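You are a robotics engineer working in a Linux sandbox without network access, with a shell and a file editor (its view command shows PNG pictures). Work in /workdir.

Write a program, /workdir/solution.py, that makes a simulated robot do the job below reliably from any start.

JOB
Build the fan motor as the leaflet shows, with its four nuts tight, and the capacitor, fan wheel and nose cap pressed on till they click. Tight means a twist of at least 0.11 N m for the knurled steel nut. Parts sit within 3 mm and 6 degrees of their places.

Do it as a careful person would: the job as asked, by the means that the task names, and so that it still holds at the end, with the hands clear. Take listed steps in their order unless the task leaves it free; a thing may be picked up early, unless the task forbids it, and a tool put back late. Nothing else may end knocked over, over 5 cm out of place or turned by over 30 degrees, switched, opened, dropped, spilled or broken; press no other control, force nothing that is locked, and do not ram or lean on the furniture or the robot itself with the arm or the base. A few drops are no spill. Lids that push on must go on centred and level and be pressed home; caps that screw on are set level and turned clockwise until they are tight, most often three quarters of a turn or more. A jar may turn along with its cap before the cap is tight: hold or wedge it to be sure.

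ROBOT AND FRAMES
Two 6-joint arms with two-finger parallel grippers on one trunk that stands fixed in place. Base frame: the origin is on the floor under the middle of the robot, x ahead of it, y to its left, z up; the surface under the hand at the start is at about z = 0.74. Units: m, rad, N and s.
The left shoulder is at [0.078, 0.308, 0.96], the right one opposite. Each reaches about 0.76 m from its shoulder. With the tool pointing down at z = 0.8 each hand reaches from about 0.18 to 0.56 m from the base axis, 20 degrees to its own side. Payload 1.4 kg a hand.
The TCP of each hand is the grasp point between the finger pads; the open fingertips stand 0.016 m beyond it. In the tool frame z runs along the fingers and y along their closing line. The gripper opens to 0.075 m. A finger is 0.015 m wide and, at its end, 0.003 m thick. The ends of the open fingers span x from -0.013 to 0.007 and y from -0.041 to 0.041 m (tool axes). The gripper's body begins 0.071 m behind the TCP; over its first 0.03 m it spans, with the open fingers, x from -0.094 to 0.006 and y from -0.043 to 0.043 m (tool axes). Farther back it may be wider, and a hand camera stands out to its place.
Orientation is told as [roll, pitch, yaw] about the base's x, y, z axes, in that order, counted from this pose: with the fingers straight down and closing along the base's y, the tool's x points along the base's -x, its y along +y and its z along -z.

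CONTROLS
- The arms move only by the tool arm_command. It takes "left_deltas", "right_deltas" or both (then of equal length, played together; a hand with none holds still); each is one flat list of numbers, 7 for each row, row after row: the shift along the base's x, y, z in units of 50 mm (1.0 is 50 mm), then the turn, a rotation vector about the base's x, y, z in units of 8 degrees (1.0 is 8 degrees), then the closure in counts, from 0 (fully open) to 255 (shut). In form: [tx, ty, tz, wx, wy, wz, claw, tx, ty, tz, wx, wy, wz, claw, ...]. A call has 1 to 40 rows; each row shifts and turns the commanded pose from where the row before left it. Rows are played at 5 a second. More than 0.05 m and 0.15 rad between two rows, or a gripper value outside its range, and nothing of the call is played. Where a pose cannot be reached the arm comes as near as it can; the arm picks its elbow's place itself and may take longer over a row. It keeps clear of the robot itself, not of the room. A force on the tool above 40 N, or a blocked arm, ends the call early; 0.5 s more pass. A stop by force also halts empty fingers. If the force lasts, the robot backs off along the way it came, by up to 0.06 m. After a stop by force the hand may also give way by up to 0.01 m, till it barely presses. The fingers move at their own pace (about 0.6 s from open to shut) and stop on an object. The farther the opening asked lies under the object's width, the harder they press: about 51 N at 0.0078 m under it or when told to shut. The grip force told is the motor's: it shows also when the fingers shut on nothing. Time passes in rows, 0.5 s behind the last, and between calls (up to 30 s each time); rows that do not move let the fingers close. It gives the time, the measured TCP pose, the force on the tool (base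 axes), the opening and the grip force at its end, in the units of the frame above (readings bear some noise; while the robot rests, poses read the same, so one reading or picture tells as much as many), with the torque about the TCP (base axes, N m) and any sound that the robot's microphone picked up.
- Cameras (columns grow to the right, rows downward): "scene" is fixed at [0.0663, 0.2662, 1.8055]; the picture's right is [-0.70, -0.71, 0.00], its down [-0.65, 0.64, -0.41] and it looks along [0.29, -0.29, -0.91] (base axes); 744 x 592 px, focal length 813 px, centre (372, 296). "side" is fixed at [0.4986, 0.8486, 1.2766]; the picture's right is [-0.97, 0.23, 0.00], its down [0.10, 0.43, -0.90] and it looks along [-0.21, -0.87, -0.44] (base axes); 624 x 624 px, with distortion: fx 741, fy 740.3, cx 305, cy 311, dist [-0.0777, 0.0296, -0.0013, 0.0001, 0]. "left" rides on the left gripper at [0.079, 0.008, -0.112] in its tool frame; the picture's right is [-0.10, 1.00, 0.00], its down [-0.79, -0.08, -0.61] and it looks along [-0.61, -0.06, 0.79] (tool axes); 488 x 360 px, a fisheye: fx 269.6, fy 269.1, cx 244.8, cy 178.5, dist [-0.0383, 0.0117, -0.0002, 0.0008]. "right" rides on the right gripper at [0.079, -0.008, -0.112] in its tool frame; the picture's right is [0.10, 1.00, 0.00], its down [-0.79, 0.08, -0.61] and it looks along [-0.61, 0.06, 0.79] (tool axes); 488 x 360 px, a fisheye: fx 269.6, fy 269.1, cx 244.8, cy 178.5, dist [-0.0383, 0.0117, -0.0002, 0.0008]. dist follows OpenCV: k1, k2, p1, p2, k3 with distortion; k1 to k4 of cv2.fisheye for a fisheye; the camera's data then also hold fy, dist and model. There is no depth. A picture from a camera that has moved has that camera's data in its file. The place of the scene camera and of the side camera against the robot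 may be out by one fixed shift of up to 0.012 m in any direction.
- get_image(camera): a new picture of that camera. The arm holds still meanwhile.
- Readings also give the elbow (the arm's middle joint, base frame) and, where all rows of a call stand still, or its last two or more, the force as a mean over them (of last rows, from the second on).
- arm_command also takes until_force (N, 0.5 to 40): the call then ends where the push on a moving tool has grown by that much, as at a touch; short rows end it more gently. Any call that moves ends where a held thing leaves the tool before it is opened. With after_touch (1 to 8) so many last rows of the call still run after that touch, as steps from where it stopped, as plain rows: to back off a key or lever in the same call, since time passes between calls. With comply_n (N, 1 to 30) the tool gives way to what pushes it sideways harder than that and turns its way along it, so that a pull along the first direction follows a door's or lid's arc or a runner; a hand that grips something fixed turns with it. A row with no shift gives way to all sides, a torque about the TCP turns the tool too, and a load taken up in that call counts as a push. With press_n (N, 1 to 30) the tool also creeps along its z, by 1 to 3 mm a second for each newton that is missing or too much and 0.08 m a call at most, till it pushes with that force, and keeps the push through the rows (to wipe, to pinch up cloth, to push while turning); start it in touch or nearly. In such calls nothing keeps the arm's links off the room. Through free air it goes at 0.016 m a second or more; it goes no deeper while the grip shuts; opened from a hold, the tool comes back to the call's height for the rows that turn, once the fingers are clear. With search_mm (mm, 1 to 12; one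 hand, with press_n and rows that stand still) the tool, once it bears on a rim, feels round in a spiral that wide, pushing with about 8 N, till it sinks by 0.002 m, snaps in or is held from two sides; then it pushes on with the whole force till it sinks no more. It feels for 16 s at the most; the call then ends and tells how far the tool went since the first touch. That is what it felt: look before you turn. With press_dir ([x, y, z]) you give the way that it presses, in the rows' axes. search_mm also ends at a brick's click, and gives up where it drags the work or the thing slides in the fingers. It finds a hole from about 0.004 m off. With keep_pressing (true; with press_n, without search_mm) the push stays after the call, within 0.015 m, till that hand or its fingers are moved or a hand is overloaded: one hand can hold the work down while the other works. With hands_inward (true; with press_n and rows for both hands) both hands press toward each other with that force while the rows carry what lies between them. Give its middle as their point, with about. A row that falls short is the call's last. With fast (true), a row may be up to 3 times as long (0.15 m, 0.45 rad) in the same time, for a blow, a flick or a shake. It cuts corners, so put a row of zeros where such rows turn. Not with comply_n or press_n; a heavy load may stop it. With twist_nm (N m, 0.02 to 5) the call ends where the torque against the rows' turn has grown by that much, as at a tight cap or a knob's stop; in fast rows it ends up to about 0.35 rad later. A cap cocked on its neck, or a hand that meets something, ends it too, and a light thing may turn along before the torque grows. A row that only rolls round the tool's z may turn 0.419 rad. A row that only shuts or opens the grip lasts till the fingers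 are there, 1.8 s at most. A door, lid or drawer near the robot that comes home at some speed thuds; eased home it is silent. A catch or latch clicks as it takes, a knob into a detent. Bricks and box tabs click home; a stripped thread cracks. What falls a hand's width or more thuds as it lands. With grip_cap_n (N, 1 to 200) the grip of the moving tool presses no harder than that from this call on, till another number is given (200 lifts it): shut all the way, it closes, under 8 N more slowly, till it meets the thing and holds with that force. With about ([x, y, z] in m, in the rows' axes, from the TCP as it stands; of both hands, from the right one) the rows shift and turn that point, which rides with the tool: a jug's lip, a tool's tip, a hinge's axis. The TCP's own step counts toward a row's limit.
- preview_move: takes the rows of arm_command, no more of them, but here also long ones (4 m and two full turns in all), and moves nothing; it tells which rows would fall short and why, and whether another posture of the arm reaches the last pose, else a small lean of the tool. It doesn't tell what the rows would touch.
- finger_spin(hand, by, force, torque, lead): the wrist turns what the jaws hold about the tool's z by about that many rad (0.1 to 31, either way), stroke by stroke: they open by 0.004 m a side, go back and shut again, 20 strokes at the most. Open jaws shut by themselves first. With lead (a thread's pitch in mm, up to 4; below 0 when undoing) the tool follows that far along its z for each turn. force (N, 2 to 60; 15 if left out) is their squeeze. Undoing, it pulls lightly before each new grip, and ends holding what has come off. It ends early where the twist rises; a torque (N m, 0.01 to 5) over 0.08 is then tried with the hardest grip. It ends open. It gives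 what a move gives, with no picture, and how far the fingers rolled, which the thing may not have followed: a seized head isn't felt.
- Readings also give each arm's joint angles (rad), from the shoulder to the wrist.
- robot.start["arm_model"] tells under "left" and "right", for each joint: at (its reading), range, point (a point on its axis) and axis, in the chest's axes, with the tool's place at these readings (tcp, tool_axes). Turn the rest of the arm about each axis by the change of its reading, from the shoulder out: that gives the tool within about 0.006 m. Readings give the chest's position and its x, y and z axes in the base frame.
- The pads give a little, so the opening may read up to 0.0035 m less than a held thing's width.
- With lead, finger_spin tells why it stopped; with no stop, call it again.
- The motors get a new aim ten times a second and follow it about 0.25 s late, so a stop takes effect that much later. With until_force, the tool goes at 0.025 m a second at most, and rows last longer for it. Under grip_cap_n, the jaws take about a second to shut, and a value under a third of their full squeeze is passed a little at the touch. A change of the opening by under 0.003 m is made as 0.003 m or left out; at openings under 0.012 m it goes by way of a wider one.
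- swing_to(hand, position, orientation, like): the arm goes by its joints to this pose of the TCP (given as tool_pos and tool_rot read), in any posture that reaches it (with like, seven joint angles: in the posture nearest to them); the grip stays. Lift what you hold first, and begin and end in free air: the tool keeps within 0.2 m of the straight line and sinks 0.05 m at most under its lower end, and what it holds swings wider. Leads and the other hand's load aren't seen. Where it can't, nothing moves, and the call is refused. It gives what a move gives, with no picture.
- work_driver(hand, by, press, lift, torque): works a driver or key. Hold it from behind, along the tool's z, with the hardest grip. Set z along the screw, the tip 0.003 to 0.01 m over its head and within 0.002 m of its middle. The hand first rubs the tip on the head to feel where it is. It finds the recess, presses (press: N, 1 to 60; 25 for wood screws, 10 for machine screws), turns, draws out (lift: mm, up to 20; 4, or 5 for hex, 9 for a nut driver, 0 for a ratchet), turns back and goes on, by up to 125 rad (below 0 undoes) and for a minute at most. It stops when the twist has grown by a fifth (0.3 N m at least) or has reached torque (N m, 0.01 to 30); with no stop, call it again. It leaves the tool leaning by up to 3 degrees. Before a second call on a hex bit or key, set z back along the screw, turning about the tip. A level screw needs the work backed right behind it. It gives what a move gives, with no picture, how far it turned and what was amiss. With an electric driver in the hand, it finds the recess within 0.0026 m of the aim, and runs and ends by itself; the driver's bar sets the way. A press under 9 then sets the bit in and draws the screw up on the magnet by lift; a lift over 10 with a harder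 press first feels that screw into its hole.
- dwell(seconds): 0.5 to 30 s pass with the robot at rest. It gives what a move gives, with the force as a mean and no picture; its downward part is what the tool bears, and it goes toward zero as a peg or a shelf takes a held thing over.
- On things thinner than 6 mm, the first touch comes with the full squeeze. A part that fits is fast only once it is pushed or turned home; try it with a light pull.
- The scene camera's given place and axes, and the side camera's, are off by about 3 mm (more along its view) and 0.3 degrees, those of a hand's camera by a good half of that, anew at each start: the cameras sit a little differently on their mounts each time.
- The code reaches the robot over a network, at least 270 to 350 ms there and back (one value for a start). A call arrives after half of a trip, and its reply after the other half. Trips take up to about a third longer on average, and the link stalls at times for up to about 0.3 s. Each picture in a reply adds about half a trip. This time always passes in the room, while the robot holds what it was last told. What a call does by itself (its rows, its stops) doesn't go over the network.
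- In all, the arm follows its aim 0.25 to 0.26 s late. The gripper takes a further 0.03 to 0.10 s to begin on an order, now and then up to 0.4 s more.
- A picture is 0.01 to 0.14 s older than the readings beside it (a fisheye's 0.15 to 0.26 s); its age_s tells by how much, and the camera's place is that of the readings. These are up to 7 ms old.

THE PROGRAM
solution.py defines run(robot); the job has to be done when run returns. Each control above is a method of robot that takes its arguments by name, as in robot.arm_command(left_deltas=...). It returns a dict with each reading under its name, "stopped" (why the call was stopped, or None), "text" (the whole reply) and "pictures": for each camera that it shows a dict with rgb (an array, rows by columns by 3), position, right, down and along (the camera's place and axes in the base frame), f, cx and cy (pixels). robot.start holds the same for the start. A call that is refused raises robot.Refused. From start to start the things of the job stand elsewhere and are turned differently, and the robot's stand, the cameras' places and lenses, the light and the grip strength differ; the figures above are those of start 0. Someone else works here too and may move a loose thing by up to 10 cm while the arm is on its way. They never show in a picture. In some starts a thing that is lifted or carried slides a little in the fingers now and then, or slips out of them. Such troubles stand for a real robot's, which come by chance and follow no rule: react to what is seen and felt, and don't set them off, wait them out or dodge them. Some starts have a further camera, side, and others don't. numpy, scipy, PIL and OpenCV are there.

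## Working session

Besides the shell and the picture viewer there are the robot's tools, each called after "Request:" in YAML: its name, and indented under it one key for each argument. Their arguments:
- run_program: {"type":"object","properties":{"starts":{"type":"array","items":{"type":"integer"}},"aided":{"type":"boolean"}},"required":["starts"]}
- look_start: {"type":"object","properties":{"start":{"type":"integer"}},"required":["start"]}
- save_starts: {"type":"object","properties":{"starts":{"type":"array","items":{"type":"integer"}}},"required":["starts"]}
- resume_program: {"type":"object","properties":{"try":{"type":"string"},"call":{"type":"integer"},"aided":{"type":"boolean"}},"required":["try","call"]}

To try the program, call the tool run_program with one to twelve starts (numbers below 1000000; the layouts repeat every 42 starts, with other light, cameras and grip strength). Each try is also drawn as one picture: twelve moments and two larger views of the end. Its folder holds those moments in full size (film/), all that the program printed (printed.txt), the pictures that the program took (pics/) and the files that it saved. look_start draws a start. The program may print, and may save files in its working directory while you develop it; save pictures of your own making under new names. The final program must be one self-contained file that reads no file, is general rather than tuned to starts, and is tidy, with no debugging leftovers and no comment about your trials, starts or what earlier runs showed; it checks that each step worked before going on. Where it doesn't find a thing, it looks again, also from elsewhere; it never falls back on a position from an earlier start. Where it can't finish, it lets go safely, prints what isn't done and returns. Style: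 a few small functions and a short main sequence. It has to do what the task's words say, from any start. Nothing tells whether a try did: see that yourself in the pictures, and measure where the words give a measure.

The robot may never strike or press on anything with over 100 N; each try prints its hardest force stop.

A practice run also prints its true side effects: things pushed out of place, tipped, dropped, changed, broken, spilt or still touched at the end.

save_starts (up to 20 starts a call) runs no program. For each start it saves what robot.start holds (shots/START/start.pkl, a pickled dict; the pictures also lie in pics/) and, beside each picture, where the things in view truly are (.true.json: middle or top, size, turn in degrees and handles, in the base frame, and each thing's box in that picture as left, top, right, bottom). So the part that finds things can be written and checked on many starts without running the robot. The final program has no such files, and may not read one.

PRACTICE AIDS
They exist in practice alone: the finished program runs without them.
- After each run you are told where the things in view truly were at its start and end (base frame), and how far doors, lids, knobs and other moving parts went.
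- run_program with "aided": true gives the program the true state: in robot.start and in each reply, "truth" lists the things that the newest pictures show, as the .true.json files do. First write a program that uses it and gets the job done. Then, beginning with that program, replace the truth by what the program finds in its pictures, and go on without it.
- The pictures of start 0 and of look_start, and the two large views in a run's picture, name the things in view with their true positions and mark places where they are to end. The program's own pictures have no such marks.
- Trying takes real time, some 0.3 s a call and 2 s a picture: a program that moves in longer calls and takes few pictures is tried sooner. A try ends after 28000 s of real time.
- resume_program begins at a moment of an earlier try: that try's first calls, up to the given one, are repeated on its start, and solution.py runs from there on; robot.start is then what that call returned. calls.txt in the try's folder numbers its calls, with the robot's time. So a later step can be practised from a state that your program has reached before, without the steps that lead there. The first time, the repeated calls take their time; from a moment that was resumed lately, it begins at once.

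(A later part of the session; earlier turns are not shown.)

Request:
run_program:
  starts: [91,99,102,103,109,112,114,115,116,119,120,124]

```text
start 91: the program ran to its end; ended at 2346 s after 952 calls; force stops 0; side effects: none; picture: runs/038_start91/film.png
truly, at the start (base frame, m): bronze bush middle [0.481, -0.122, 0.759], turned -102.0 degrees; oil felt ring middle [0.379, 0.03, 0.762], turned -90.0 degrees; wound motor core middle [0.457, 0.095, 0.769], turned -169.0 degrees; motor rotor middle [0.369, 0.142, 0.813], turned -7.0 degrees; red shaft collar middle [0.462, -0.006, 0.757], turned 69.0 degrees; black stud sleeve middle [0.35, 0.196, 0.76], turned 119.0 degrees; black stud sleeve middle [0.485, 0.169, 0.76], turned -94.0 degrees; black stud sleeve middle [0.268, 0.109, 0.76], turned 125.0 degrees; black stud sleeve middle [0.271, -0.178, 0.76], turned -18.0 degrees; bearing plate middle [0.449, -0.28, 0.769], turned -90.0 degrees; knurled steel nut middle [0.288, -0.258, 0.758], turned -66.0 degrees; knurled steel nut middle [0.167, -0.308, 0.747], turned -156.0 degrees; knurled steel nut middle [0.224, -0.401, 0.758], turned 141.0 degrees; knurled steel nut middle [0.292, -0.423, 0.758], turned -64.0 degrees; black run capacitor middle [0.198, -0.106, 0.758], turned 174.0 degrees; teal fan wheel middle [0.399, -0.428, 0.77], turned -90.0 degrees
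truly, at the end (base frame, m): bronze bush middle [0.388, -0.108, 0.775], turned -73.0 degrees; oil felt ring middle [0.387, -0.108, 0.778], turned 90.0 degrees; wound motor core middle [0.387, -0.107, 0.802], turned 89.0 degrees; motor rotor middle [0.388, -0.108, 0.831], turned -38.0 degrees; red shaft collar middle [0.388, -0.108, 0.819], turned 97.0 degrees; black stud sleeve middle [0.409, -0.078, 0.82], turned 46.0 degrees; black stud sleeve middle [0.366, -0.137, 0.82], turned -110.0 degrees; black stud sleeve middle [0.409, -0.138, 0.82], turned 98.0 degrees; black stud sleeve middle [0.368, -0.077, 0.82], turned 133.0 degrees; bearing plate middle [0.388, -0.108, 0.837], turned -91.0 degrees; knurled steel nut middle [0.366, -0.137, 0.845], turned -115.0 degrees; knurled steel nut middle [0.408, -0.138, 0.84], turned 62.0 degrees; knurled steel nut middle [0.409, -0.078, 0.845], turned -98.0 degrees; knurled steel nut middle [0.367, -0.077, 0.845], turned -36.0 degrees; black run capacitor middle [0.387, -0.176, 0.786], turned 89.0 degrees; teal fan wheel middle [0.395, -0.104, 0.874], turned 29.0 degrees
trying again: the capacitor lies in another way
trying again: the nut lies in another way
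trying again: the motor has left its jig
trying again: the motor has left its jig
trying again: the motor has left its jig
trying again: the nose cap is not where it was
done

start 99: the program ran to its end; ended at 2128 s after 935 calls; force stops 0; side effects: none; picture: runs/038_start99/film.png
truly, at the start (base frame, m): bronze bush middle [0.42, -0.008, 0.759], turned -45.0 degrees; oil felt ring middle [0.479, 0.03, 0.762], turned -90.0 degrees; wound motor core middle [0.509, 0.155, 0.769], turned 101.0 degrees; motor rotor middle [0.375, -0.068, 0.813], turned 91.0 degrees; red shaft collar middle [0.594, -0.003, 0.757], turned 38.0 degrees; black stud sleeve middle [0.425, 0.207, 0.76], turned 65.0 degrees; black stud sleeve middle [0.322, 0.082, 0.76], turned 169.0 degrees; black stud sleeve middle [0.41, -0.19, 0.76], turned 51.0 degrees; black stud sleeve middle [0.375, 0.125, 0.76], turned 67.0 degrees; bearing plate middle [0.549, -0.28, 0.769], turned -90.0 degrees; knurled steel nut middle [0.339, -0.25, 0.758], turned -90.0 degrees; knurled steel nut middle [0.279, -0.5, 0.747], turned -86.0 degrees; knurled steel nut middle [0.332, -0.546, 0.747], turned 63.0 degrees; knurled steel nut middle [0.393, -0.35, 0.758], turned 17.0 degrees; black run capacitor middle [0.449, -0.265, 0.769], turned -90.0 degrees; teal fan wheel middle [0.499, -0.427, 0.77], turned -90.0 degrees
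truly, at the end (base frame, m): oil felt ring middle [0.49, -0.11, 0.772], turned -106.0 degrees; wound motor core middle [0.49, -0.11, 0.796], turned 90.0 degrees; motor rotor middle [0.49, -0.11, 0.825], turned 79.0 degrees; red shaft collar middle [0.49, -0.11, 0.814], turned 11.0 degrees; black stud sleeve middle [0.511, -0.08, 0.814], turned 19.0 degrees; black stud sleeve middle [0.469, -0.14, 0.814], turned 156.0 degrees; black stud sleeve middle [0.51, -0.14, 0.814], turned -22.0 degrees; black stud sleeve middle [0.469, -0.081, 0.814], turned 52.0 degrees; bearing plate middle [0.491, -0.11, 0.831], turned -90.0 degrees; knurled steel nut middle [0.511, -0.14, 0.839], turned -142.0 degrees; knurled steel nut middle [0.511, -0.08, 0.834], turned -175.0 degrees; knurled steel nut middle [0.469, -0.14, 0.839], turned 113.0 degrees; knurled steel nut middle [0.469, -0.08, 0.839], turned 8.0 degrees; black run capacitor middle [0.49, -0.178, 0.78], turned -90.0 degrees; teal fan wheel middle [0.497, -0.106, 0.868], turned 31.0 degrees; white nose cap middle [0.491, -0.11, 0.891], turned 8.0 degrees
trying again: the right arm stopped in row 5 (right hand): the held thing left the tool; the commanded pose is now the measured one
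trying again: the motor has left its jig
trying again: the motor has left its jig
trying again: the motor has left its jig
done

start 102: the program ran to its end; ended at 1870 s after 732 calls; force stops 0; side effects: none; picture: runs/038_start102/film.png
truly, at the start (base frame, m): bronze bush middle [0.488, 0.034, 0.759], turned 70.0 degrees; oil felt ring middle [0.379, 0.08, 0.762], turned -90.0 degrees; wound motor core middle [0.464, 0.166, 0.769], turned -12.0 degrees; motor rotor middle [0.416, 0.143, 0.768], turned -118.0 degrees; red shaft collar middle [0.476, -0.047, 0.757], turned 58.0 degrees; black stud sleeve middle [0.413, 0.261, 0.76], turned -178.0 degrees; black stud sleeve middle [0.385, 0.193, 0.76], turned 21.0 degrees; black stud sleeve middle [0.353, 0.139, 0.76], turned 177.0 degrees; black stud sleeve middle [0.254, 0.051, 0.76], turned 127.0 degrees; bearing plate middle [0.449, -0.23, 0.769], turned -90.0 degrees; knurled steel nut middle [0.305, -0.225, 0.758], turned -107.0 degrees; knurled steel nut middle [0.217, -0.465, 0.758], turned -129.0 degrees; knurled steel nut middle [0.435, -0.316, 0.758], turned -114.0 degrees; knurled steel nut middle [0.256, -0.484, 0.747], turned 177.0 degrees; black run capacitor middle [0.188, -0.065, 0.756], turned -180.0 degrees; teal fan wheel middle [0.405, -0.449, 0.764], turned 30.0 degrees
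truly, at the end (base frame, m): bronze bush middle [0.388, -0.059, 0.769], turned 71.0 degrees; oil felt ring middle [0.388, -0.059, 0.772], turned 90.0 degrees; wound motor core middle [0.388, -0.059, 0.796], turned -90.0 degrees; motor rotor middle [0.388, -0.059, 0.825], turned 153.0 degrees; red shaft collar middle [0.389, -0.059, 0.813], turned 45.0 degrees; black stud sleeve middle [0.41, -0.029, 0.814], turned 94.0 degrees; black stud sleeve middle [0.367, -0.029, 0.814], turned 6.0 degrees; black stud sleeve middle [0.409, -0.089, 0.814], turned 145.0 degrees; black stud sleeve middle [0.367, -0.089, 0.814], turned 96.0 degrees; bearing plate middle [0.388, -0.059, 0.831], turned -90.0 degrees; knurled steel nut middle [0.41, -0.089, 0.839], turned 144.0 degrees; knurled steel nut middle [0.368, -0.089, 0.839], turned -113.0 degrees; knurled steel nut middle [0.368, -0.029, 0.834], turned 67.0 degrees; black run capacitor middle [0.389, -0.127, 0.78], turned 90.0 degrees; teal fan wheel middle [0.395, -0.055, 0.868], turned 30.0 degrees; white nose cap middle [0.388, -0.059, 0.891], turned -33.0 degrees
trying again: the nut is not where it was
done

start 103: the program ran to its end; ended at 1628 s after 766 calls; force stops 0; side effects: none; picture: runs/038_start103/film.png
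truly, at the start (base frame, m): bronze bush middle [0.478, 0.111, 0.759], turned -70.0 degrees; oil felt ring middle [0.529, 0.13, 0.762], turned -90.0 degrees; wound motor core middle [0.584, 0.24, 0.769], turned -90.0 degrees; motor rotor middle [0.455, 0.212, 0.813], turned 118.0 degrees; red shaft collar middle [0.624, 0.038, 0.757], turned -30.0 degrees; black stud sleeve middle [0.429, 0.291, 0.76], turned 99.0 degrees; black stud sleeve middle [0.596, 0.166, 0.76], turned -105.0 degrees; black stud sleeve middle [0.413, 0.261, 0.76], turned 69.0 degrees; black stud sleeve middle [0.374, 0.05, 0.76], turned 168.0 degrees; bearing plate middle [0.599, -0.18, 0.769], turned -90.0 degrees; knurled steel nut middle [0.383, -0.159, 0.758], turned 0.0 degrees; knurled steel nut middle [0.334, -0.267, 0.747], turned -90.0 degrees; knurled steel nut middle [0.524, -0.285, 0.758], turned 107.0 degrees; knurled steel nut middle [0.405, -0.405, 0.758], turned -40.0 degrees; black run capacitor middle [0.425, -0.165, 0.758], turned 47.0 degrees; teal fan wheel middle [0.527, -0.419, 0.764], turned 71.0 degrees
truly, at the end (base frame, m): bronze bush middle [0.538, -0.009, 0.769], turned -91.0 degrees; oil felt ring middle [0.538, -0.008, 0.772], turned -134.0 degrees; wound motor core middle [0.538, -0.008, 0.796], turned -90.0 degrees; motor rotor middle [0.539, -0.009, 0.825], turned 92.0 degrees; red shaft collar middle [0.538, -0.009, 0.813], turned -7.0 degrees; black stud sleeve middle [0.559, 0.021, 0.814], turned 52.0 degrees; black stud sleeve middle [0.559, -0.039, 0.814], turned -115.0 degrees; black stud sleeve middle [0.518, -0.038, 0.814], turned 68.0 degrees; black stud sleeve middle [0.518, 0.021, 0.814], turned 171.0 degrees; bearing plate middle [0.539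, -0.009, 0.831], turned -91.0 degrees; knurled steel nut middle [0.518, 0.021, 0.839], turned -24.0 degrees; knurled steel nut middle [0.518, -0.039, 0.834], turned -127.0 degrees; knurled steel nut middle [0.56, -0.039, 0.839], turned 128.0 degrees; knurled steel nut middle [0.56, 0.021, 0.839], turned 17.0 degrees; black run capacitor middle [0.539, -0.077, 0.78], turned -90.0 degrees; teal fan wheel middle [0.532, -0.005, 0.868], turned 150.0 degrees
done

start 109: the program ran to its end; ended at 2118 s after 966 calls; force stops 0; side effects: none; picture: runs/038_start109/film.png
truly, at the start (base frame, m): bronze bush middle [0.441, -0.049, 0.759], turned 137.0 degrees; oil felt ring middle [0.529, 0.08, 0.762], turned -90.0 degrees; wound motor core middle [0.594, 0.22, 0.769], turned -139.0 degrees; motor rotor middle [0.393, 0.116, 0.813], turned 156.0 degrees; red shaft collar middle [0.593, 0.078, 0.757], turned -121.0 degrees; black stud sleeve middle [0.393, 0.267, 0.76], turned -18.0 degrees; black stud sleeve middle [0.371, -0.126, 0.76], turned 34.0 degrees; black stud sleeve middle [0.428, -0.099, 0.76], turned -63.0 degrees; black stud sleeve middle [0.454, 0.132, 0.76], turned 72.0 degrees; bearing plate middle [0.599, -0.23, 0.769], turned -90.0 degrees; knurled steel nut middle [0.432, -0.217, 0.758], turned -122.0 degrees; knurled steel nut middle [0.334, -0.417, 0.747], turned 140.0 degrees; knurled steel nut middle [0.391, -0.455, 0.758], turned 158.0 degrees; knurled steel nut middle [0.468, -0.484, 0.747], turned 2.0 degrees; black run capacitor middle [0.499, -0.215, 0.769], turned -90.0 degrees; teal fan wheel middle [0.549, -0.377, 0.77], turned -90.0 degrees
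truly, at the end (base frame, m): bronze bush middle [0.538, -0.06, 0.774], turned 136.0 degrees; oil felt ring middle [0.538, -0.06, 0.777], turned -90.0 degrees; wound motor core middle [0.54, -0.059, 0.801], turned -90.0 degrees; motor rotor middle [0.542, -0.057, 0.83], turned 126.0 degrees; red shaft collar middle [0.542, -0.058, 0.819], turned -119.0 degrees; black stud sleeve middle [0.52, -0.087, 0.822], turned -16.0 degrees; black stud sleeve middle [0.561, -0.027, 0.816], turned 34.0 degrees; black stud sleeve middle [0.52, -0.028, 0.819], turned -64.0 degrees; black stud sleeve middle [0.562, -0.087, 0.819], turned 102.0 degrees; bearing plate middle [0.542, -0.057, 0.836], turned -90.0 degrees; knurled steel nut middle [0.521, -0.027, 0.844], turned -155.0 degrees; knurled steel nut middle [0.522, -0.087, 0.846], turned 171.0 degrees; knurled steel nut middle [0.563, -0.027, 0.841], turned -132.0 degrees; knurled steel nut middle [0.563, -0.087, 0.839], turned 137.0 degrees; black run capacitor middle [0.539, -0.127, 0.788], turned -90.0 degrees; teal fan wheel middle [0.55, -0.377, 0.77], turned -90.0 degrees
trying again: the motor has left its jig
trying again: the motor has left its jig
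trying again: the motor has left its jig
trying again: the motor has left its jig
trying again: the motor has left its jig
trying again: the motor has left its jig
trying again: the motor has left its jig
trying again: the motor has left its jig
trying again: the motor has left its jig
trying again: the motor has left its jig
FAILED 15wheel RuntimeError('too many troubles')

start 112: the program ran to its end; ended at 2246 s after 1008 calls; force stops 0; side effects: none; picture: runs/038_start112/film.png
truly, at the start (base frame, m): bronze bush middle [0.466, -0.044, 0.759], turned 109.0 degrees; oil felt ring middle [0.529, 0.03, 0.762], turned -90.0 degrees; wound motor core middle [0.614, 0.124, 0.769], turned -70.0 degrees; motor rotor middle [0.515, 0.134, 0.813], turned -174.0 degrees; red shaft collar middle [0.471, -0.084, 0.757], turned -54.0 degrees; black stud sleeve middle [0.476, 0.235, 0.76], turned -134.0 degrees; black stud sleeve middle [0.426, 0.138, 0.76], turned -62.0 degrees; black stud sleeve middle [0.394, -0.12, 0.76], turned 104.0 degrees; black stud sleeve middle [0.447, 0.066, 0.76], turned 74.0 degrees; bearing plate middle [0.599, -0.28, 0.769], turned -90.0 degrees; knurled steel nut middle [0.369, -0.268, 0.758], turned 5.0 degrees; knurled steel nut middle [0.477, -0.325, 0.758], turned -145.0 degrees; knurled steel nut middle [0.414, -0.361, 0.758], turned 163.0 degrees; knurled steel nut middle [0.462, -0.538, 0.747], turned -160.0 degrees; black run capacitor middle [0.328, -0.182, 0.751], turned -180.0 degrees; teal fan wheel middle [0.581, -0.425, 0.768], turned -180.0 degrees
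truly, at the end (base frame, m): bronze bush middle [0.538, -0.111, 0.774], turned 111.0 degrees; oil felt ring middle [0.538, -0.111, 0.777], turned -102.0 degrees; wound motor core middle [0.539, -0.11, 0.801], turned -90.0 degrees; motor rotor middle [0.543, -0.108, 0.83], turned 156.0 degrees; red shaft collar middle [0.542, -0.108, 0.819], turned -99.0 degrees; black stud sleeve middle [0.52, -0.138, 0.822], turned -149.0 degrees; black stud sleeve middle [0.562, -0.078, 0.816], turned -65.0 degrees; black stud sleeve middle [0.563, -0.139, 0.819], turned -65.0 degrees; black stud sleeve middle [0.52, -0.078, 0.819], turned 4.0 degrees; bearing plate middle [0.543, -0.108, 0.836], turned -91.0 degrees; knurled steel nut middle [0.564, -0.078, 0.841], turned 25.0 degrees; knurled steel nut middle [0.522, -0.138, 0.846], turned 173.0 degrees; knurled steel nut middle [0.522, -0.078, 0.844], turned 163.0 degrees; knurled steel nut middle [0.564, -0.138, 0.839], turned -41.0 degrees; black run capacitor middle [0.539, -0.179, 0.788], turned 90.0 degrees; teal fan wheel middle [0.583, -0.422, 0.767], turned 178.0 degrees
trying again: the core does not come up
trying again: the arm does not get there
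trying again: the motor has left its jig
trying again: the motor has left its jig
trying again: the motor has left its jig
trying again: the motor has left its jig
trying again: the motor has left its jig
trying again: the motor has left its jig
trying again: the motor has left its jig
trying again: the motor has left its jig
trying again: the motor has left its jig
trying again: the motor has left its jig
FAILED 15wheel RuntimeError('too many troubles')

start 114: the program ran to its end; ended at 4071 s after 1193 calls; force stops 0; side effects: fan sleeve2 is still touched; picture: runs/038_start114/film.png
truly, at the start (base frame, m): bronze bush middle [0.422, 0.089, 0.759], turned 103.0 degrees; oil felt ring middle [0.379, 0.08, 0.762], turned -90.0 degrees; wound motor core middle [0.434, 0.19, 0.769], turned -90.0 degrees; motor rotor middle [0.227, 0.124, 0.813], turned 95.0 degrees; red shaft collar middle [0.378, 0.026, 0.757], turned 163.0 degrees; black stud sleeve middle [0.437, 0.275, 0.76], turned -66.0 degrees; black stud sleeve middle [0.227, -0.024, 0.76], turned 7.0 degrees; black stud sleeve middle [0.279, 0.19, 0.76], turned 175.0 degrees; black stud sleeve middle [0.27, -0.005, 0.76], turned -27.0 degrees; bearing plate middle [0.449, -0.23, 0.769], turned -90.0 degrees; knurled steel nut middle [0.166, -0.093, 0.747], turned 26.0 degrees; knurled steel nut middle [0.168, -0.265, 0.747], turned -85.0 degrees; knurled steel nut middle [0.321, -0.501, 0.747], turned -122.0 degrees; knurled steel nut middle [0.239, -0.401, 0.758], turned -100.0 degrees; black run capacitor middle [0.349, -0.215, 0.769], turned -90.0 degrees; teal fan wheel middle [0.399, -0.378, 0.77], turned -90.0 degrees
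truly, at the end (base frame, m): bronze bush middle [0.388, -0.059, 0.769], turned 71.0 degrees; oil felt ring middle [0.388, -0.059, 0.772], turned 90.0 degrees; wound motor core middle [0.388, -0.059, 0.796], turned -90.0 degrees; motor rotor middle [0.388, -0.059, 0.825], turned 95.0 degrees; red shaft collar middle [0.388, -0.059, 0.813], turned 116.0 degrees; black stud sleeve middle [0.437, 0.275, 0.76], turned -66.0 degrees; black stud sleeve middle [0.227, -0.024, 0.76], turned 7.0 degrees; black stud sleeve middle [0.408, -0.089, 0.846], turned 64.0 degrees; black stud sleeve middle [0.27, -0.005, 0.76], turned -27.0 degrees; bearing plate middle [0.449, -0.23, 0.769], turned -90.0 degrees; knurled steel nut middle [0.166, -0.093, 0.747], turned 26.0 degrees; knurled steel nut middle [0.168, -0.265, 0.747], turned -85.0 degrees; knurled steel nut middle [0.321, -0.501, 0.747], turned -122.0 degrees; knurled steel nut middle [0.239, -0.401, 0.758], turned -100.0 degrees; black run capacitor middle [0.389, -0.127, 0.78], turned -90.0 degrees; teal fan wheel middle [0.399, -0.378, 0.77], turned -90.0 degrees
trying again: the felt ring is stuck above its seat
trying again: the left arm stopped in row 1 (left hand): the held thing left the tool; the commanded pose is now the measured one
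trying again: no felt ring is to be seen
trying again: no felt ring is to be seen
trying again: no felt ring is to be seen
trying again: no felt ring is to be seen
trying again: no felt ring is to be seen
trying again: no felt ring is to be seen
trying again: no felt ring is to be seen
trying again: no felt ring is to be seen
FAILED 02ring RuntimeError('too many troubles')
trying again: the core is not where it was
FAILED 06sleeve RuntimeError('out of real time')

start 115: the program ran to its end; ended at 1861 s after 827 calls; force stops 0; side effects: none; picture: runs/038_start115/film.png
truly, at the start (base frame, m): bronze bush middle [0.634, -0.076, 0.759], turned -28.0 degrees; oil felt ring middle [0.529, 0.03, 0.762], turned -90.0 degrees; wound motor core middle [0.601, 0.105, 0.769], turned 104.0 degrees; motor rotor middle [0.509, 0.086, 0.813], turned -31.0 degrees; red shaft collar middle [0.564, -0.026, 0.757], turned 138.0 degrees; black stud sleeve middle [0.386, 0.253, 0.76], turned -53.0 degrees; black stud sleeve middle [0.426, 0.01, 0.76], turned -3.0 degrees; black stud sleeve middle [0.424, 0.122, 0.76], turned -110.0 degrees; black stud sleeve middle [0.601, -0.181, 0.76], turned -85.0 degrees; bearing plate middle [0.599, -0.28, 0.769], turned -90.0 degrees; knurled steel nut middle [0.335, -0.074, 0.747], turned -91.0 degrees; knurled steel nut middle [0.326, -0.413, 0.747], turned -88.0 degrees; knurled steel nut middle [0.423, -0.421, 0.758], turned -167.0 degrees; knurled steel nut middle [0.497, -0.361, 0.758], turned 152.0 degrees; black run capacitor middle [0.359, -0.23, 0.758], turned 143.0 degrees; teal fan wheel middle [0.54, -0.47, 0.766], turned 82.0 degrees
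truly, at the end (base frame, m): bronze bush middle [0.539, -0.111, 0.769], turned 15.0 degrees; oil felt ring middle [0.539, -0.111, 0.772], turned -79.0 degrees; wound motor core middle [0.54, -0.111, 0.796], turned 90.0 degrees; motor rotor middle [0.539, -0.111, 0.825], turned -47.0 degrees; red shaft collar middle [0.538, -0.111, 0.813], turned 142.0 degrees; black stud sleeve middle [0.519, -0.14, 0.814], turned -97.0 degrees; black stud sleeve middle [0.561, -0.14, 0.814], turned 41.0 degrees; black stud sleeve middle [0.561, -0.081, 0.814], turned -98.0 degrees; black stud sleeve middle [0.519, -0.081, 0.814], turned -128.0 degrees; bearing plate middle [0.54, -0.111, 0.831], turned -90.0 degrees; knurled steel nut middle [0.56, -0.14, 0.834], turned -15.0 degrees; knurled steel nut middle [0.518, -0.14, 0.839], turned 173.0 degrees; knurled steel nut middle [0.518, -0.08, 0.839], turned -173.0 degrees; knurled steel nut middle [0.56, -0.08, 0.839], turned -173.0 degrees; black run capacitor middle [0.539, -0.178, 0.78], turned 90.0 degrees; teal fan wheel middle [0.533, -0.107, 0.868], turned 151.0 degrees
trying again: the fingers missed the felt ring
done

start 116: the program ran to its end; ended at 1838 s after 757 calls; force stops 0; side effects: none; picture: runs/038_start116/film.png
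truly, at the start (base frame, m): bronze bush middle [0.505, -0.015, 0.759], turned 58.0 degrees; oil felt ring middle [0.429, 0.03, 0.762], turned -90.0 degrees; wound motor core middle [0.336, -0.081, 0.769], turned -179.0 degrees; motor rotor middle [0.305, 0.048, 0.813], turned -88.0 degrees; red shaft collar middle [0.504, -0.097, 0.757], turned 37.0 degrees; black stud sleeve middle [0.252, 0.269, 0.76], turned 43.0 degrees; black stud sleeve middle [0.43, 0.116, 0.76], turned -25.0 degrees; black stud sleeve middle [0.341, 0.143, 0.76], turned -177.0 degrees; black stud sleeve middle [0.304, 0.136, 0.76], turned 93.0 degrees; bearing plate middle [0.499, -0.28, 0.769], turned -90.0 degrees; knurled steel nut middle [0.253, -0.011, 0.758], turned -52.0 degrees; knurled steel nut middle [0.235, -0.5, 0.747], turned 86.0 degrees; knurled steel nut middle [0.333, -0.452, 0.758], turned 87.0 degrees; knurled steel nut middle [0.346, -0.532, 0.747], turned -3.0 degrees; black run capacitor middle [0.261, -0.094, 0.758], turned 107.0 degrees; teal fan wheel middle [0.449, -0.428, 0.77], turned -90.0 degrees
truly, at the end (base frame, m): bronze bush middle [0.44, -0.11, 0.769], turned 59.0 degrees; oil felt ring middle [0.44, -0.11, 0.772], turned -91.0 degrees; wound motor core middle [0.44, -0.11, 0.796], turned -90.0 degrees; motor rotor middle [0.44, -0.11, 0.825], turned -119.0 degrees; red shaft collar middle [0.44, -0.11, 0.813], turned 4.0 degrees; black stud sleeve middle [0.42, -0.139, 0.814], turned 3.0 degrees; black stud sleeve middle [0.461, -0.139, 0.814], turned 24.0 degrees; black stud sleeve middle [0.419, -0.079, 0.814], turned 151.0 degrees; black stud sleeve middle [0.461, -0.08, 0.814], turned 19.0 degrees; bearing plate middle [0.44, -0.11,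 0.831], turned -90.0 degrees; knurled steel nut middle [0.461, -0.139, 0.839], turned -84.0 degrees; knurled steel nut middle [0.461, -0.079, 0.839], turned -38.0 degrees; knurled steel nut middle [0.419, -0.079, 0.839], turned 97.0 degrees; knurled steel nut middle [0.419, -0.139, 0.834], turned 12.0 degrees; black run capacitor middle [0.44, -0.177, 0.78], turned 90.0 degrees; teal fan wheel middle [0.447, -0.106, 0.868], turned 30.0 degrees
trying again: the nut lies in another way
trying again: the motor has left its jig
done

start 119: the program ran to its end; ended at 2260 s after 997 calls; force stops 0; side effects: none; picture: runs/038_start119/film.png
truly, at the start (base frame, m): bronze bush middle [0.548, 0.026, 0.759], turned 21.0 degrees; oil felt ring middle [0.479, 0.08, 0.762], turned -90.0 degrees; wound motor core middle [0.345, 0.075, 0.769], turned -155.0 degrees; motor rotor middle [0.4, 0.2, 0.813], turned 140.0 degrees; red shaft collar middle [0.555, -0.071, 0.757], turned -136.0 degrees; black stud sleeve middle [0.457, 0.254, 0.76], turned -147.0 degrees; black stud sleeve middle [0.333, -0.127, 0.76], turned -41.0 degrees; black stud sleeve middle [0.355, -0.181, 0.76], turned -164.0 degrees; black stud sleeve middle [0.464, 0.137, 0.76], turned -120.0 degrees; bearing plate middle [0.549, -0.23, 0.769], turned -90.0 degrees; knurled steel nut middle [0.367, -0.214, 0.758], turned -157.0 degrees; knurled steel nut middle [0.274, -0.41, 0.747], turned 100.0 degrees; knurled steel nut middle [0.355, -0.333, 0.758], turned 8.0 degrees; knurled steel nut middle [0.466, -0.485, 0.747], turned -8.0 degrees; black run capacitor middle [0.449, -0.215, 0.769], turned -90.0 degrees; teal fan wheel middle [0.499, -0.378, 0.77], turned -90.0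 degrees
truly, at the end (base frame, m): bronze bush middle [0.489, -0.059, 0.773], turned -7.0 degrees; wound motor core middle [0.488, -0.06, 0.8], turned -90.0 degrees; motor rotor middle [0.489, -0.061, 0.829], turned 109.0 degrees; red shaft collar middle [0.488, -0.061, 0.817], turned -170.0 degrees; black stud sleeve middle [0.468, -0.09, 0.816], turned -173.0 degrees; black stud sleeve middle [0.467, -0.031, 0.819], turned -24.0 degrees; black stud sleeve middle [0.51, -0.03, 0.819], turned -135.0 degrees; black stud sleeve middle [0.509, -0.09, 0.816], turned -72.0 degrees; bearing plate middle [0.489, -0.061, 0.835], turned -91.0 degrees; knurled steel nut middle [0.468, -0.031, 0.844], turned -175.0 degrees; knurled steel nut middle [0.51, -0.031, 0.839], turned 34.0 degrees; knurled steel nut middle [0.51, -0.091, 0.841], turned -40.0 degrees; knurled steel nut middle [0.468, -0.091, 0.841], turned 98.0 degrees; black run capacitor middle [0.489, -0.127, 0.78], turned -90.0 degrees; teal fan wheel middle [0.499, -0.378, 0.77], turned -90.0 degrees; white nose cap middle [0.39, -0.429, 0.761], turned 8.0 degrees
trying again: the sleeve is not where it was
trying again: the nut lies in another way
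trying again: the motor has left its jig
trying again: the motor has left its jig
trying again: the motor has left its jig
trying again: the motor has left its jig
trying again: the motor has left its jig
trying again: the motor has left its jig
trying again: the motor has left its jig
trying again: the motor has left its jig
trying again: the motor has left its jig
trying again: the motor has left its jig
FAILED 15wheel RuntimeError('too many troubles')

start 120: the program ran to its end; ended at 2251 s after 949 calls; force stops 0; side effects: none; picture: runs/038_start120/film.png
truly, at the start (base frame, m): bronze bush middle [0.46, -0.118, 0.759], turned 77.0 degrees; oil felt ring middle [0.529, 0.03, 0.762], turned -90.0 degrees; wound motor core middle [0.584, 0.14, 0.769], turned -90.0 degrees; motor rotor middle [0.4, 0.149, 0.813], turned 90.0 degrees; red shaft collar middle [0.455, -0.07, 0.757], turned -39.0 degrees; black stud sleeve middle [0.634, 0.2, 0.76], turned 138.0 degrees; black stud sleeve middle [0.398, -0.046, 0.76], turned -61.0 degrees; black stud sleeve middle [0.605, 0.072, 0.76], turned -44.0 degrees; black stud sleeve middle [0.395, -0.129, 0.76], turned -148.0 degrees; bearing plate middle [0.599, -0.28, 0.769], turned -90.0 degrees; knurled steel nut middle [0.318, -0.042, 0.747], turned 161.0 degrees; knurled steel nut middle [0.346, -0.547, 0.747], turned 27.0 degrees; knurled steel nut middle [0.441, -0.547, 0.747], turned -59.0 degrees; knurled steel nut middle [0.441, -0.415, 0.758], turned -82.0 degrees; black run capacitor middle [0.335, -0.166, 0.755], turned -179.0 degrees; teal fan wheel middle [0.581, -0.511, 0.764], turned 4.0 degrees
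truly, at the end (base frame, m): bronze bush middle [0.539, -0.11, 0.769], turned 90.0 degrees; oil felt ring middle [0.539, -0.11, 0.772], turned -104.0 degrees; wound motor core middle [0.538, -0.111, 0.796], turned -90.0 degrees; motor rotor middle [0.538, -0.11, 0.825], turned -61.0 degrees; red shaft collar middle [0.538, -0.111, 0.813], turned -71.0 degrees; black stud sleeve middle [0.56, -0.081, 0.814], turned 111.0 degrees; black stud sleeve middle [0.559, -0.14, 0.814], turned 105.0 degrees; black stud sleeve middle [0.517, -0.14, 0.814], turned -63.0 degrees; black stud sleeve middle [0.517, -0.081, 0.814], turned 151.0 degrees; bearing plate middle [0.538, -0.11, 0.831], turned -90.0 degrees; knurled steel nut middle [0.56, -0.141, 0.834], turned 58.0 degrees; knurled steel nut middle [0.518, -0.14, 0.839], turned -97.0 degrees; knurled steel nut middle [0.56, -0.081, 0.839], turned 7.0 degrees; knurled steel nut middle [0.518, -0.08, 0.839], turned -84.0 degrees; black run capacitor middle [0.539, -0.178, 0.78], turned 90.0 degrees; teal fan wheel middle [0.545, -0.107, 0.868], turned 30.0 degrees
trying again: the capacitor is not where it was
trying again: the rotor is not where it was
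trying again: the nut lies in another way
done

start 124: the program ran to its end; ended at 2463 s after 812 calls; force stops 0; side effects: none; picture: runs/038_start124/film.png
truly, at the start (base frame, m): bronze bush middle [0.359, -0.124, 0.759], turned 1.0 degrees; oil felt ring middle [0.429, 0.03, 0.762], turned -90.0 degrees; wound motor core middle [0.474, 0.166, 0.769], turned 171.0 degrees; motor rotor middle [0.379, 0.14, 0.813], turned -90.0 degrees; red shaft collar middle [0.39, -0.002, 0.757], turned 179.0 degrees; black stud sleeve middle [0.297, 0.29, 0.749], turned -33.0 degrees; black stud sleeve middle [0.322, 0.089, 0.76], turned -164.0 degrees; black stud sleeve middle [0.378, 0.087, 0.76], turned -55.0 degrees; black stud sleeve middle [0.3, -0.09, 0.76], turned 136.0 degrees; bearing plate middle [0.499, -0.28, 0.769], turned -90.0 degrees; knurled steel nut middle [0.261, -0.212, 0.758], turned 165.0 degrees; knurled steel nut middle [0.252, -0.317, 0.758], turned 33.0 degrees; knurled steel nut middle [0.283, -0.508, 0.758], turned 129.0 degrees; knurled steel nut middle [0.365, -0.514, 0.758], turned 47.0 degrees; black run capacitor middle [0.235, -0.108, 0.755], turned -180.0 degrees; teal fan wheel middle [0.467, -0.5, 0.765], turned 6.0 degrees
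truly, at the end (base frame, m): bronze bush middle [0.439, -0.11, 0.769], turned 0.0 degrees; oil felt ring middle [0.429, 0.03, 0.762], turned -90.0 degrees; wound motor core middle [0.474, 0.166, 0.769], turned 171.0 degrees; motor rotor middle [0.379, 0.14, 0.813], turned -90.0 degrees; red shaft collar middle [0.39, -0.002, 0.757], turned 179.0 degrees; black stud sleeve middle [0.297, 0.29, 0.749], turned -33.0 degrees; black stud sleeve middle [0.322, 0.089, 0.76], turned -164.0 degrees; black stud sleeve middle [0.378, 0.087, 0.76], turned -55.0 degrees; black stud sleeve middle [0.3, -0.09, 0.76], turned 136.0 degrees; bearing plate middle [0.499, -0.28, 0.769], turned -90.0 degrees; knurled steel nut middle [0.261, -0.212, 0.758], turned 165.0 degrees; knurled steel nut middle [0.252, -0.317, 0.758], turned 33.0 degrees; knurled steel nut middle [0.283, -0.508, 0.758], turned 129.0 degrees; knurled steel nut middle [0.365, -0.514, 0.758], turned 47.0 degrees; black run capacitor middle [0.439, -0.179, 0.784], turned 90.0 degrees; teal fan wheel middle [0.467, -0.5, 0.765], turned 6.0 degrees
trying again: the right arm stopped in row 1 (right hand): the held thing left the tool; the commanded pose is now the measured one
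trying again: no capacitor is to be seen
trying again: no capacitor is to be seen
trying again: no capacitor is to be seen
trying again: no capacitor is to be seen
trying again: no capacitor is to be seen
FAILED 01capacitor RuntimeError('out of real time')
```

```bash
cd /workdir && cp -r src src_038 && cat sm.sh && grep -n "=====\|TROUBLE\|MOVE" runs/038_start124/log.txt | head -20; sed -n '/===== 01/,/TROUBLE/p' runs/038_start124/log.txt | cut -c1-220 | tail -70
```

```text
#!/bin/bash
# sm.sh run [from] [to] : overview
for d in $(ls -dv runs/$1_start*); do echo "#### $d"; sed -n "/===== ${2:-00}/,/===== ${3:-zz}/p" $d/log.txt | grep -E "^(=====|MOVE|TROUBLE|  HEARD|REFUSED|  again)" | sed -E 's/ q \[[^]]*\]//g; s/\.0([],])/\1/g' | cut -c1-${W:-170}; done
2:===== 00bush
51:MOVE seat 3.4 bronze bush at [-80.0, -14.0, 11.0] tilt 0 yaw 0 right head 44 lean 20 q [0.5, 0.4, 0.6, 0.1, 0.1, -0.3] -> right head 45 lean 19 q [0.5, 0.6, 0.3, 0.3, 0.1, -0.3] 
88:===== 01capacitor
89:MOVE mat 23.0 capacitor at [-207.0, 1.0, 2.0] tilt 114 yaw -76 right head 13 lean -15 q [0.8, 0.7, 0.4, 0.7, 0.0, 0.5] -> right head -45 lean -19 q [0.3, 0.6, 0.4, 0.7, 0.3, 1.0] capacitor at [-110.0, -40.0, 11.0] tilt 110 yaw -135
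253:MOVE hand 9.8 capacitor at [-109.0, -42.0, 8.0] tilt 90 yaw -135 left head -45 lean 25 q [-1.1, 0.9, -0.2, 0.4, 0.1, -0.3] -> left head 75 lean -65 q [-0.4, 0.6, 0.4, 0.3, -1.1, -1.8] capacitor at [-65.0, 112.0, 151.0] tilt 2 yaw -14
272:MOVE seat 15.7 capacitor at [-64.0, 113.0, 147.0] tilt 2 yaw -15 right head 74 lean 35 q [0.7, 0.3, 0.3, 0.4, 0.3, -0.6] -> right head 89 lean 34 q [0.2, 0.6, 0.3, 0.6, 0.6, -1.4] 
304:TROUBLE the right arm stopped in row 1 (right hand): the held thing left the tool; the commanded pose is now the measured one call 195
491:TROUBLE no capacitor is to be seen call 308
675:TROUBLE no capacitor is to be seen call 414
858:TROUBLE no capacitor is to be seen call 520
1041:TROUBLE no capacitor is to be seen call 626
1225:TROUBLE no capacitor is to be seen call 732
  ends nut 0.64 47.6 | 0.45 40.4 |
  ends capacitor 0.38 29.4 | 0.33 25.8 |
  found bearing plate at [60.0, -169.0, 12.0] tilt 1 yaw 0 q 0.58
  found felt ring at [-10.0, 140.0, 10.0] tilt 0 yaw 0 q 0.74
  found fan wheel at [20.0, -389.0, 14.0] tilt 4 yaw 96 q 0.64
  found core at [35.0, 276.0, 17.0] tilt 0 yaw 80 q 0.78
  found red collar at [-49.0, 108.0, 7.0] tilt 0 yaw 0 q 0.77
  found sleeve at [-61.0, 197.0, 9.0] tilt 0 yaw 0 q 0.72
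  found sleeve at [-117.0, 199.0, 9.0] tilt 0 yaw 0 q 0.67
  found sleeve at [-142.0, 399.0, -2.0] tilt 0 yaw 0 q 0.61
  found sleeve at [-139.0, 20.0, 9.0] tilt 0 yaw 0 q 0.61
  found nut at [-157.0, -396.0, 8.0] tilt 0 yaw 0 q 0.64
  found nut at [-178.0, -102.0, 8.0] tilt 0 yaw 0 q 0.63
  found nut at [-187.0, -206.0, 8.0] tilt 0 yaw 0 q 0.60
  found nut at [-73.0, -402.0, 8.0] tilt 0 yaw 0 q 0.58
  found nose cap at [-122.0, -315.0, 13.0] tilt 0 yaw 0 q 0.56
  found capacitor at [-109.0, -42.0, 8.0] tilt 90 yaw -135 q 0.38
CHECKPOINT survey153 call 153 t 426.6 real 1862 cpu 505
MOVE hand 9.8 capacitor at [-109.0, -42.0, 8.0] tilt 90 yaw -135 left head -45 lean 25 q [-1.1, 0.9, -0.2, 0.4, 0.1, -0.3] -> left head 75 lean -65 q [-0.4, 0.6, 0.4, 0.3, -1.1, -1.8] capacitor at [-65.0, 112.0, 151.0] t
   cross ends [20. 20.] margin 2.0 top 0.250
   cross ends [20.  14.2] margin 2.0 top 0.249
   look q 0.62 n 865 [0.6, 1.6, -1.3, 0.3, 0.1, 0.0]
  refit capacitor q 0.45 n 65 [0.4, 0.4, 0.0, 0.2, 0.7, 0.2]
  other capacitor at [-108.0, -41.0, 7.0] tilt 89 yaw -134 0.33 own 0.39
   settle [-0.7, -0.6, -0.7] lead [ 0.1  0.1  0.3 -0.6 -0.3  0.1]
   look q 0.61 n 764 [0.6, 0.7, -0.6, 0.1, -0.3, 0.1]
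  refit capacitor q 0.54 n 70 [0.2, -0.3, 0.0, -0.4, -0.1, 0.0]
   settle [-0.2, -0.5, -0.2] lead [ 0.   0.1  0.3 -0.6 -0.2  0.1]
  gap 36.0 force 54.4
   look q 0.61 n 742 [0.2, 0.5, -0.5, 0.1, -0.0, 0.0]
  refit capacitor q 0.44 n 67 [0.1, -0.1, 0.5, -0.1, -0.1, -0.1]
  hold off plan [-0.5, -0.1, -0.2, 0.0, -0.3, 0.1]
   look q 0.64 n 812 [-0.5, -0.1, 0.9, -0.0, -0.2, -0.1]
  watch firm 0.45 n 72 [0.0, 0.0, 0.1, -0.0, -0.0, -0.0] slid 0.69 [-0.0, 0.0, -1.4, 6.6, 6.5, 0.1]
   cross ends [20. 20.] margin 2.0 top 0.163
   look q 0.63 n 825 [-0.9, -1.2, 0.4, 0.0, -0.2, 0.1]
  watch firm 0.46 n 69 [-0.1, -0.0, 0.1, -0.2, 0.0, 0.0] slid 0.54 [-0.1, 0.0, 1.0, -2.9, 0.7, -0.1]
MOVE seat 15.7 capacitor at [-64.0, 113.0, 147.0] tilt 2 yaw -15 right head 74 lean 35 q [0.7, 0.3, 0.3, 0.4, 0.3, -0.6] -> right head 89 lean 34 q [0.2, 0.6, 0.3, 0.6, 0.6, -1.4] 
   cross ends [20.   1.1] margin 1.2 top 0.251
   look q 0.52 n 252 [-0.1, -0.5, -0.3, -0.2, 0.0, -0.1]
  refit capacitor q 0.44 n 80 [-0.1, 2.4, 7.9, 0.5, 0.3, 0.7]
   settle [-0.4, 0.7, 0.0] lead [-0.1  0.3 -0.1 -0.4  0.4 -0.1]
   look q 0.51 n 264 [0.5, -0.6, -0.0, -0.0, 0.0, -0.2]
  refit capacitor q 0.42 n 87 [-0.0, 0.7, 2.6, -0.0, -0.2, -1.0]
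   settle [-0.1, -0.5, 0.6] lead [ 0.   0.4  0.1  0.  -0.3  0.2]
  gap 35.5 force 54.6
   look q 0.54 n 284 [-1.1, 0.8, -0.1, -0.1, 0.0, 0.2]
  refit capacitor q 0.43 n 79 [-0.1, -0.5, -1.6, -0.0, 0.0, -0.2]
  hold off plan [1.5, -0.2, 0.1, 0.1, 0.2, 0.2]
   cross ends [20. 20.] margin 0.1 top 0.249
   cross ends [20. 20.] margin 2.0 top 0.174
   look q 0.55 n 878 [-0.1, 0.9, -1.0, 0.2, -0.2, -0.0]
   motor q 0.59 n 500 [-0.0, 0.0, -0.0, 0.0, -0.0, 0.0] [0.1, 0.3, -0.0, 0.0, 0.0, -0.0]
  watch firm 0.50 n 80 [0.0, -0.0, -0.1, -0.0, -0.0, 0.0] slid 0.48 [-0.0, 0.1, -0.3, 0.8, 0.0, 0.4]
   look q 0.50 n 809 [0.2, 0.4, -0.8, 0.1, -0.2, -0.2]
   motor q 0.51 n 434 [0.2, 0.1, 0.0, 0.0, -0.0, -0.0] [0.0, 0.3, -0.0, 0.0, 0.0, 0.0]
  watch firm 0.49 n 80 [0.0, -0.0, -0.0, -0.0, 0.0, -0.0] slid 0.50 [0.0, 0.1, -0.1, -1.1, 0.0, -0.2]
   settle [0.5, 0.4, 0.5] lead [ 0.   0.4 -0.2 -0.2  0.4  0. ]
   look q 0.51 n 813 [-0.4, -0.0, -0.7, 0.1, -0.1, -0.2]
   motor q 0.52 n 431 [0.1, -0.4, 0.0, 0.0, -0.0, -0.0] [0.2, 0.4, -0.0, 0.0, 0.0, -0.0]
  watch firm 0.39 n 80 [-0.0, 0.0, 0.1, 0.0, 0.1, -0.0] slid 0.45 [-0.0, -0.0, -0.0, 5.9, 0.0, -0.1]
  far 0.54 [0.1, 19.4, -6.4, 25.3, 0.4, 0.5]
   settle [0.2, 0.5, -1.1] lead [-0.   0.4 -0.3 -0.1 -0.2  0.2]
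  hover [0. 0.] [-0.4, -0.3, 17.1, 0.2, 0.2, 0.1]
  sink to 8.0 [0.5, 0.1, 8.6, -0.0, 0.1, 0.2] [2.4 0.4 0.9]
  sink to 2.6 [-0.1, -0.1, 3.8, -0.0, 0.1, 0.2] [ 0.9 -0.4  1.6]
  sink to 1.0 [-0.4, -0.6, 1.0, -0.0, 0.1, 0.1] [-0.1  0.4  1.4]
  press 3 [-1.3, -0.2, -1.4, -0.1, 0.0, -0.2] [-0.8 -0.3  2.7] False
  press 6 [-1.4, -1.8, -3.3, -0.2, 0.2, -0.3] [ 0.  -0.2  2.2] False
TROUBLE the right arm stopped in row 1 (right hand): the held thing left the tool; the commanded pose is now the measured one call 195
```

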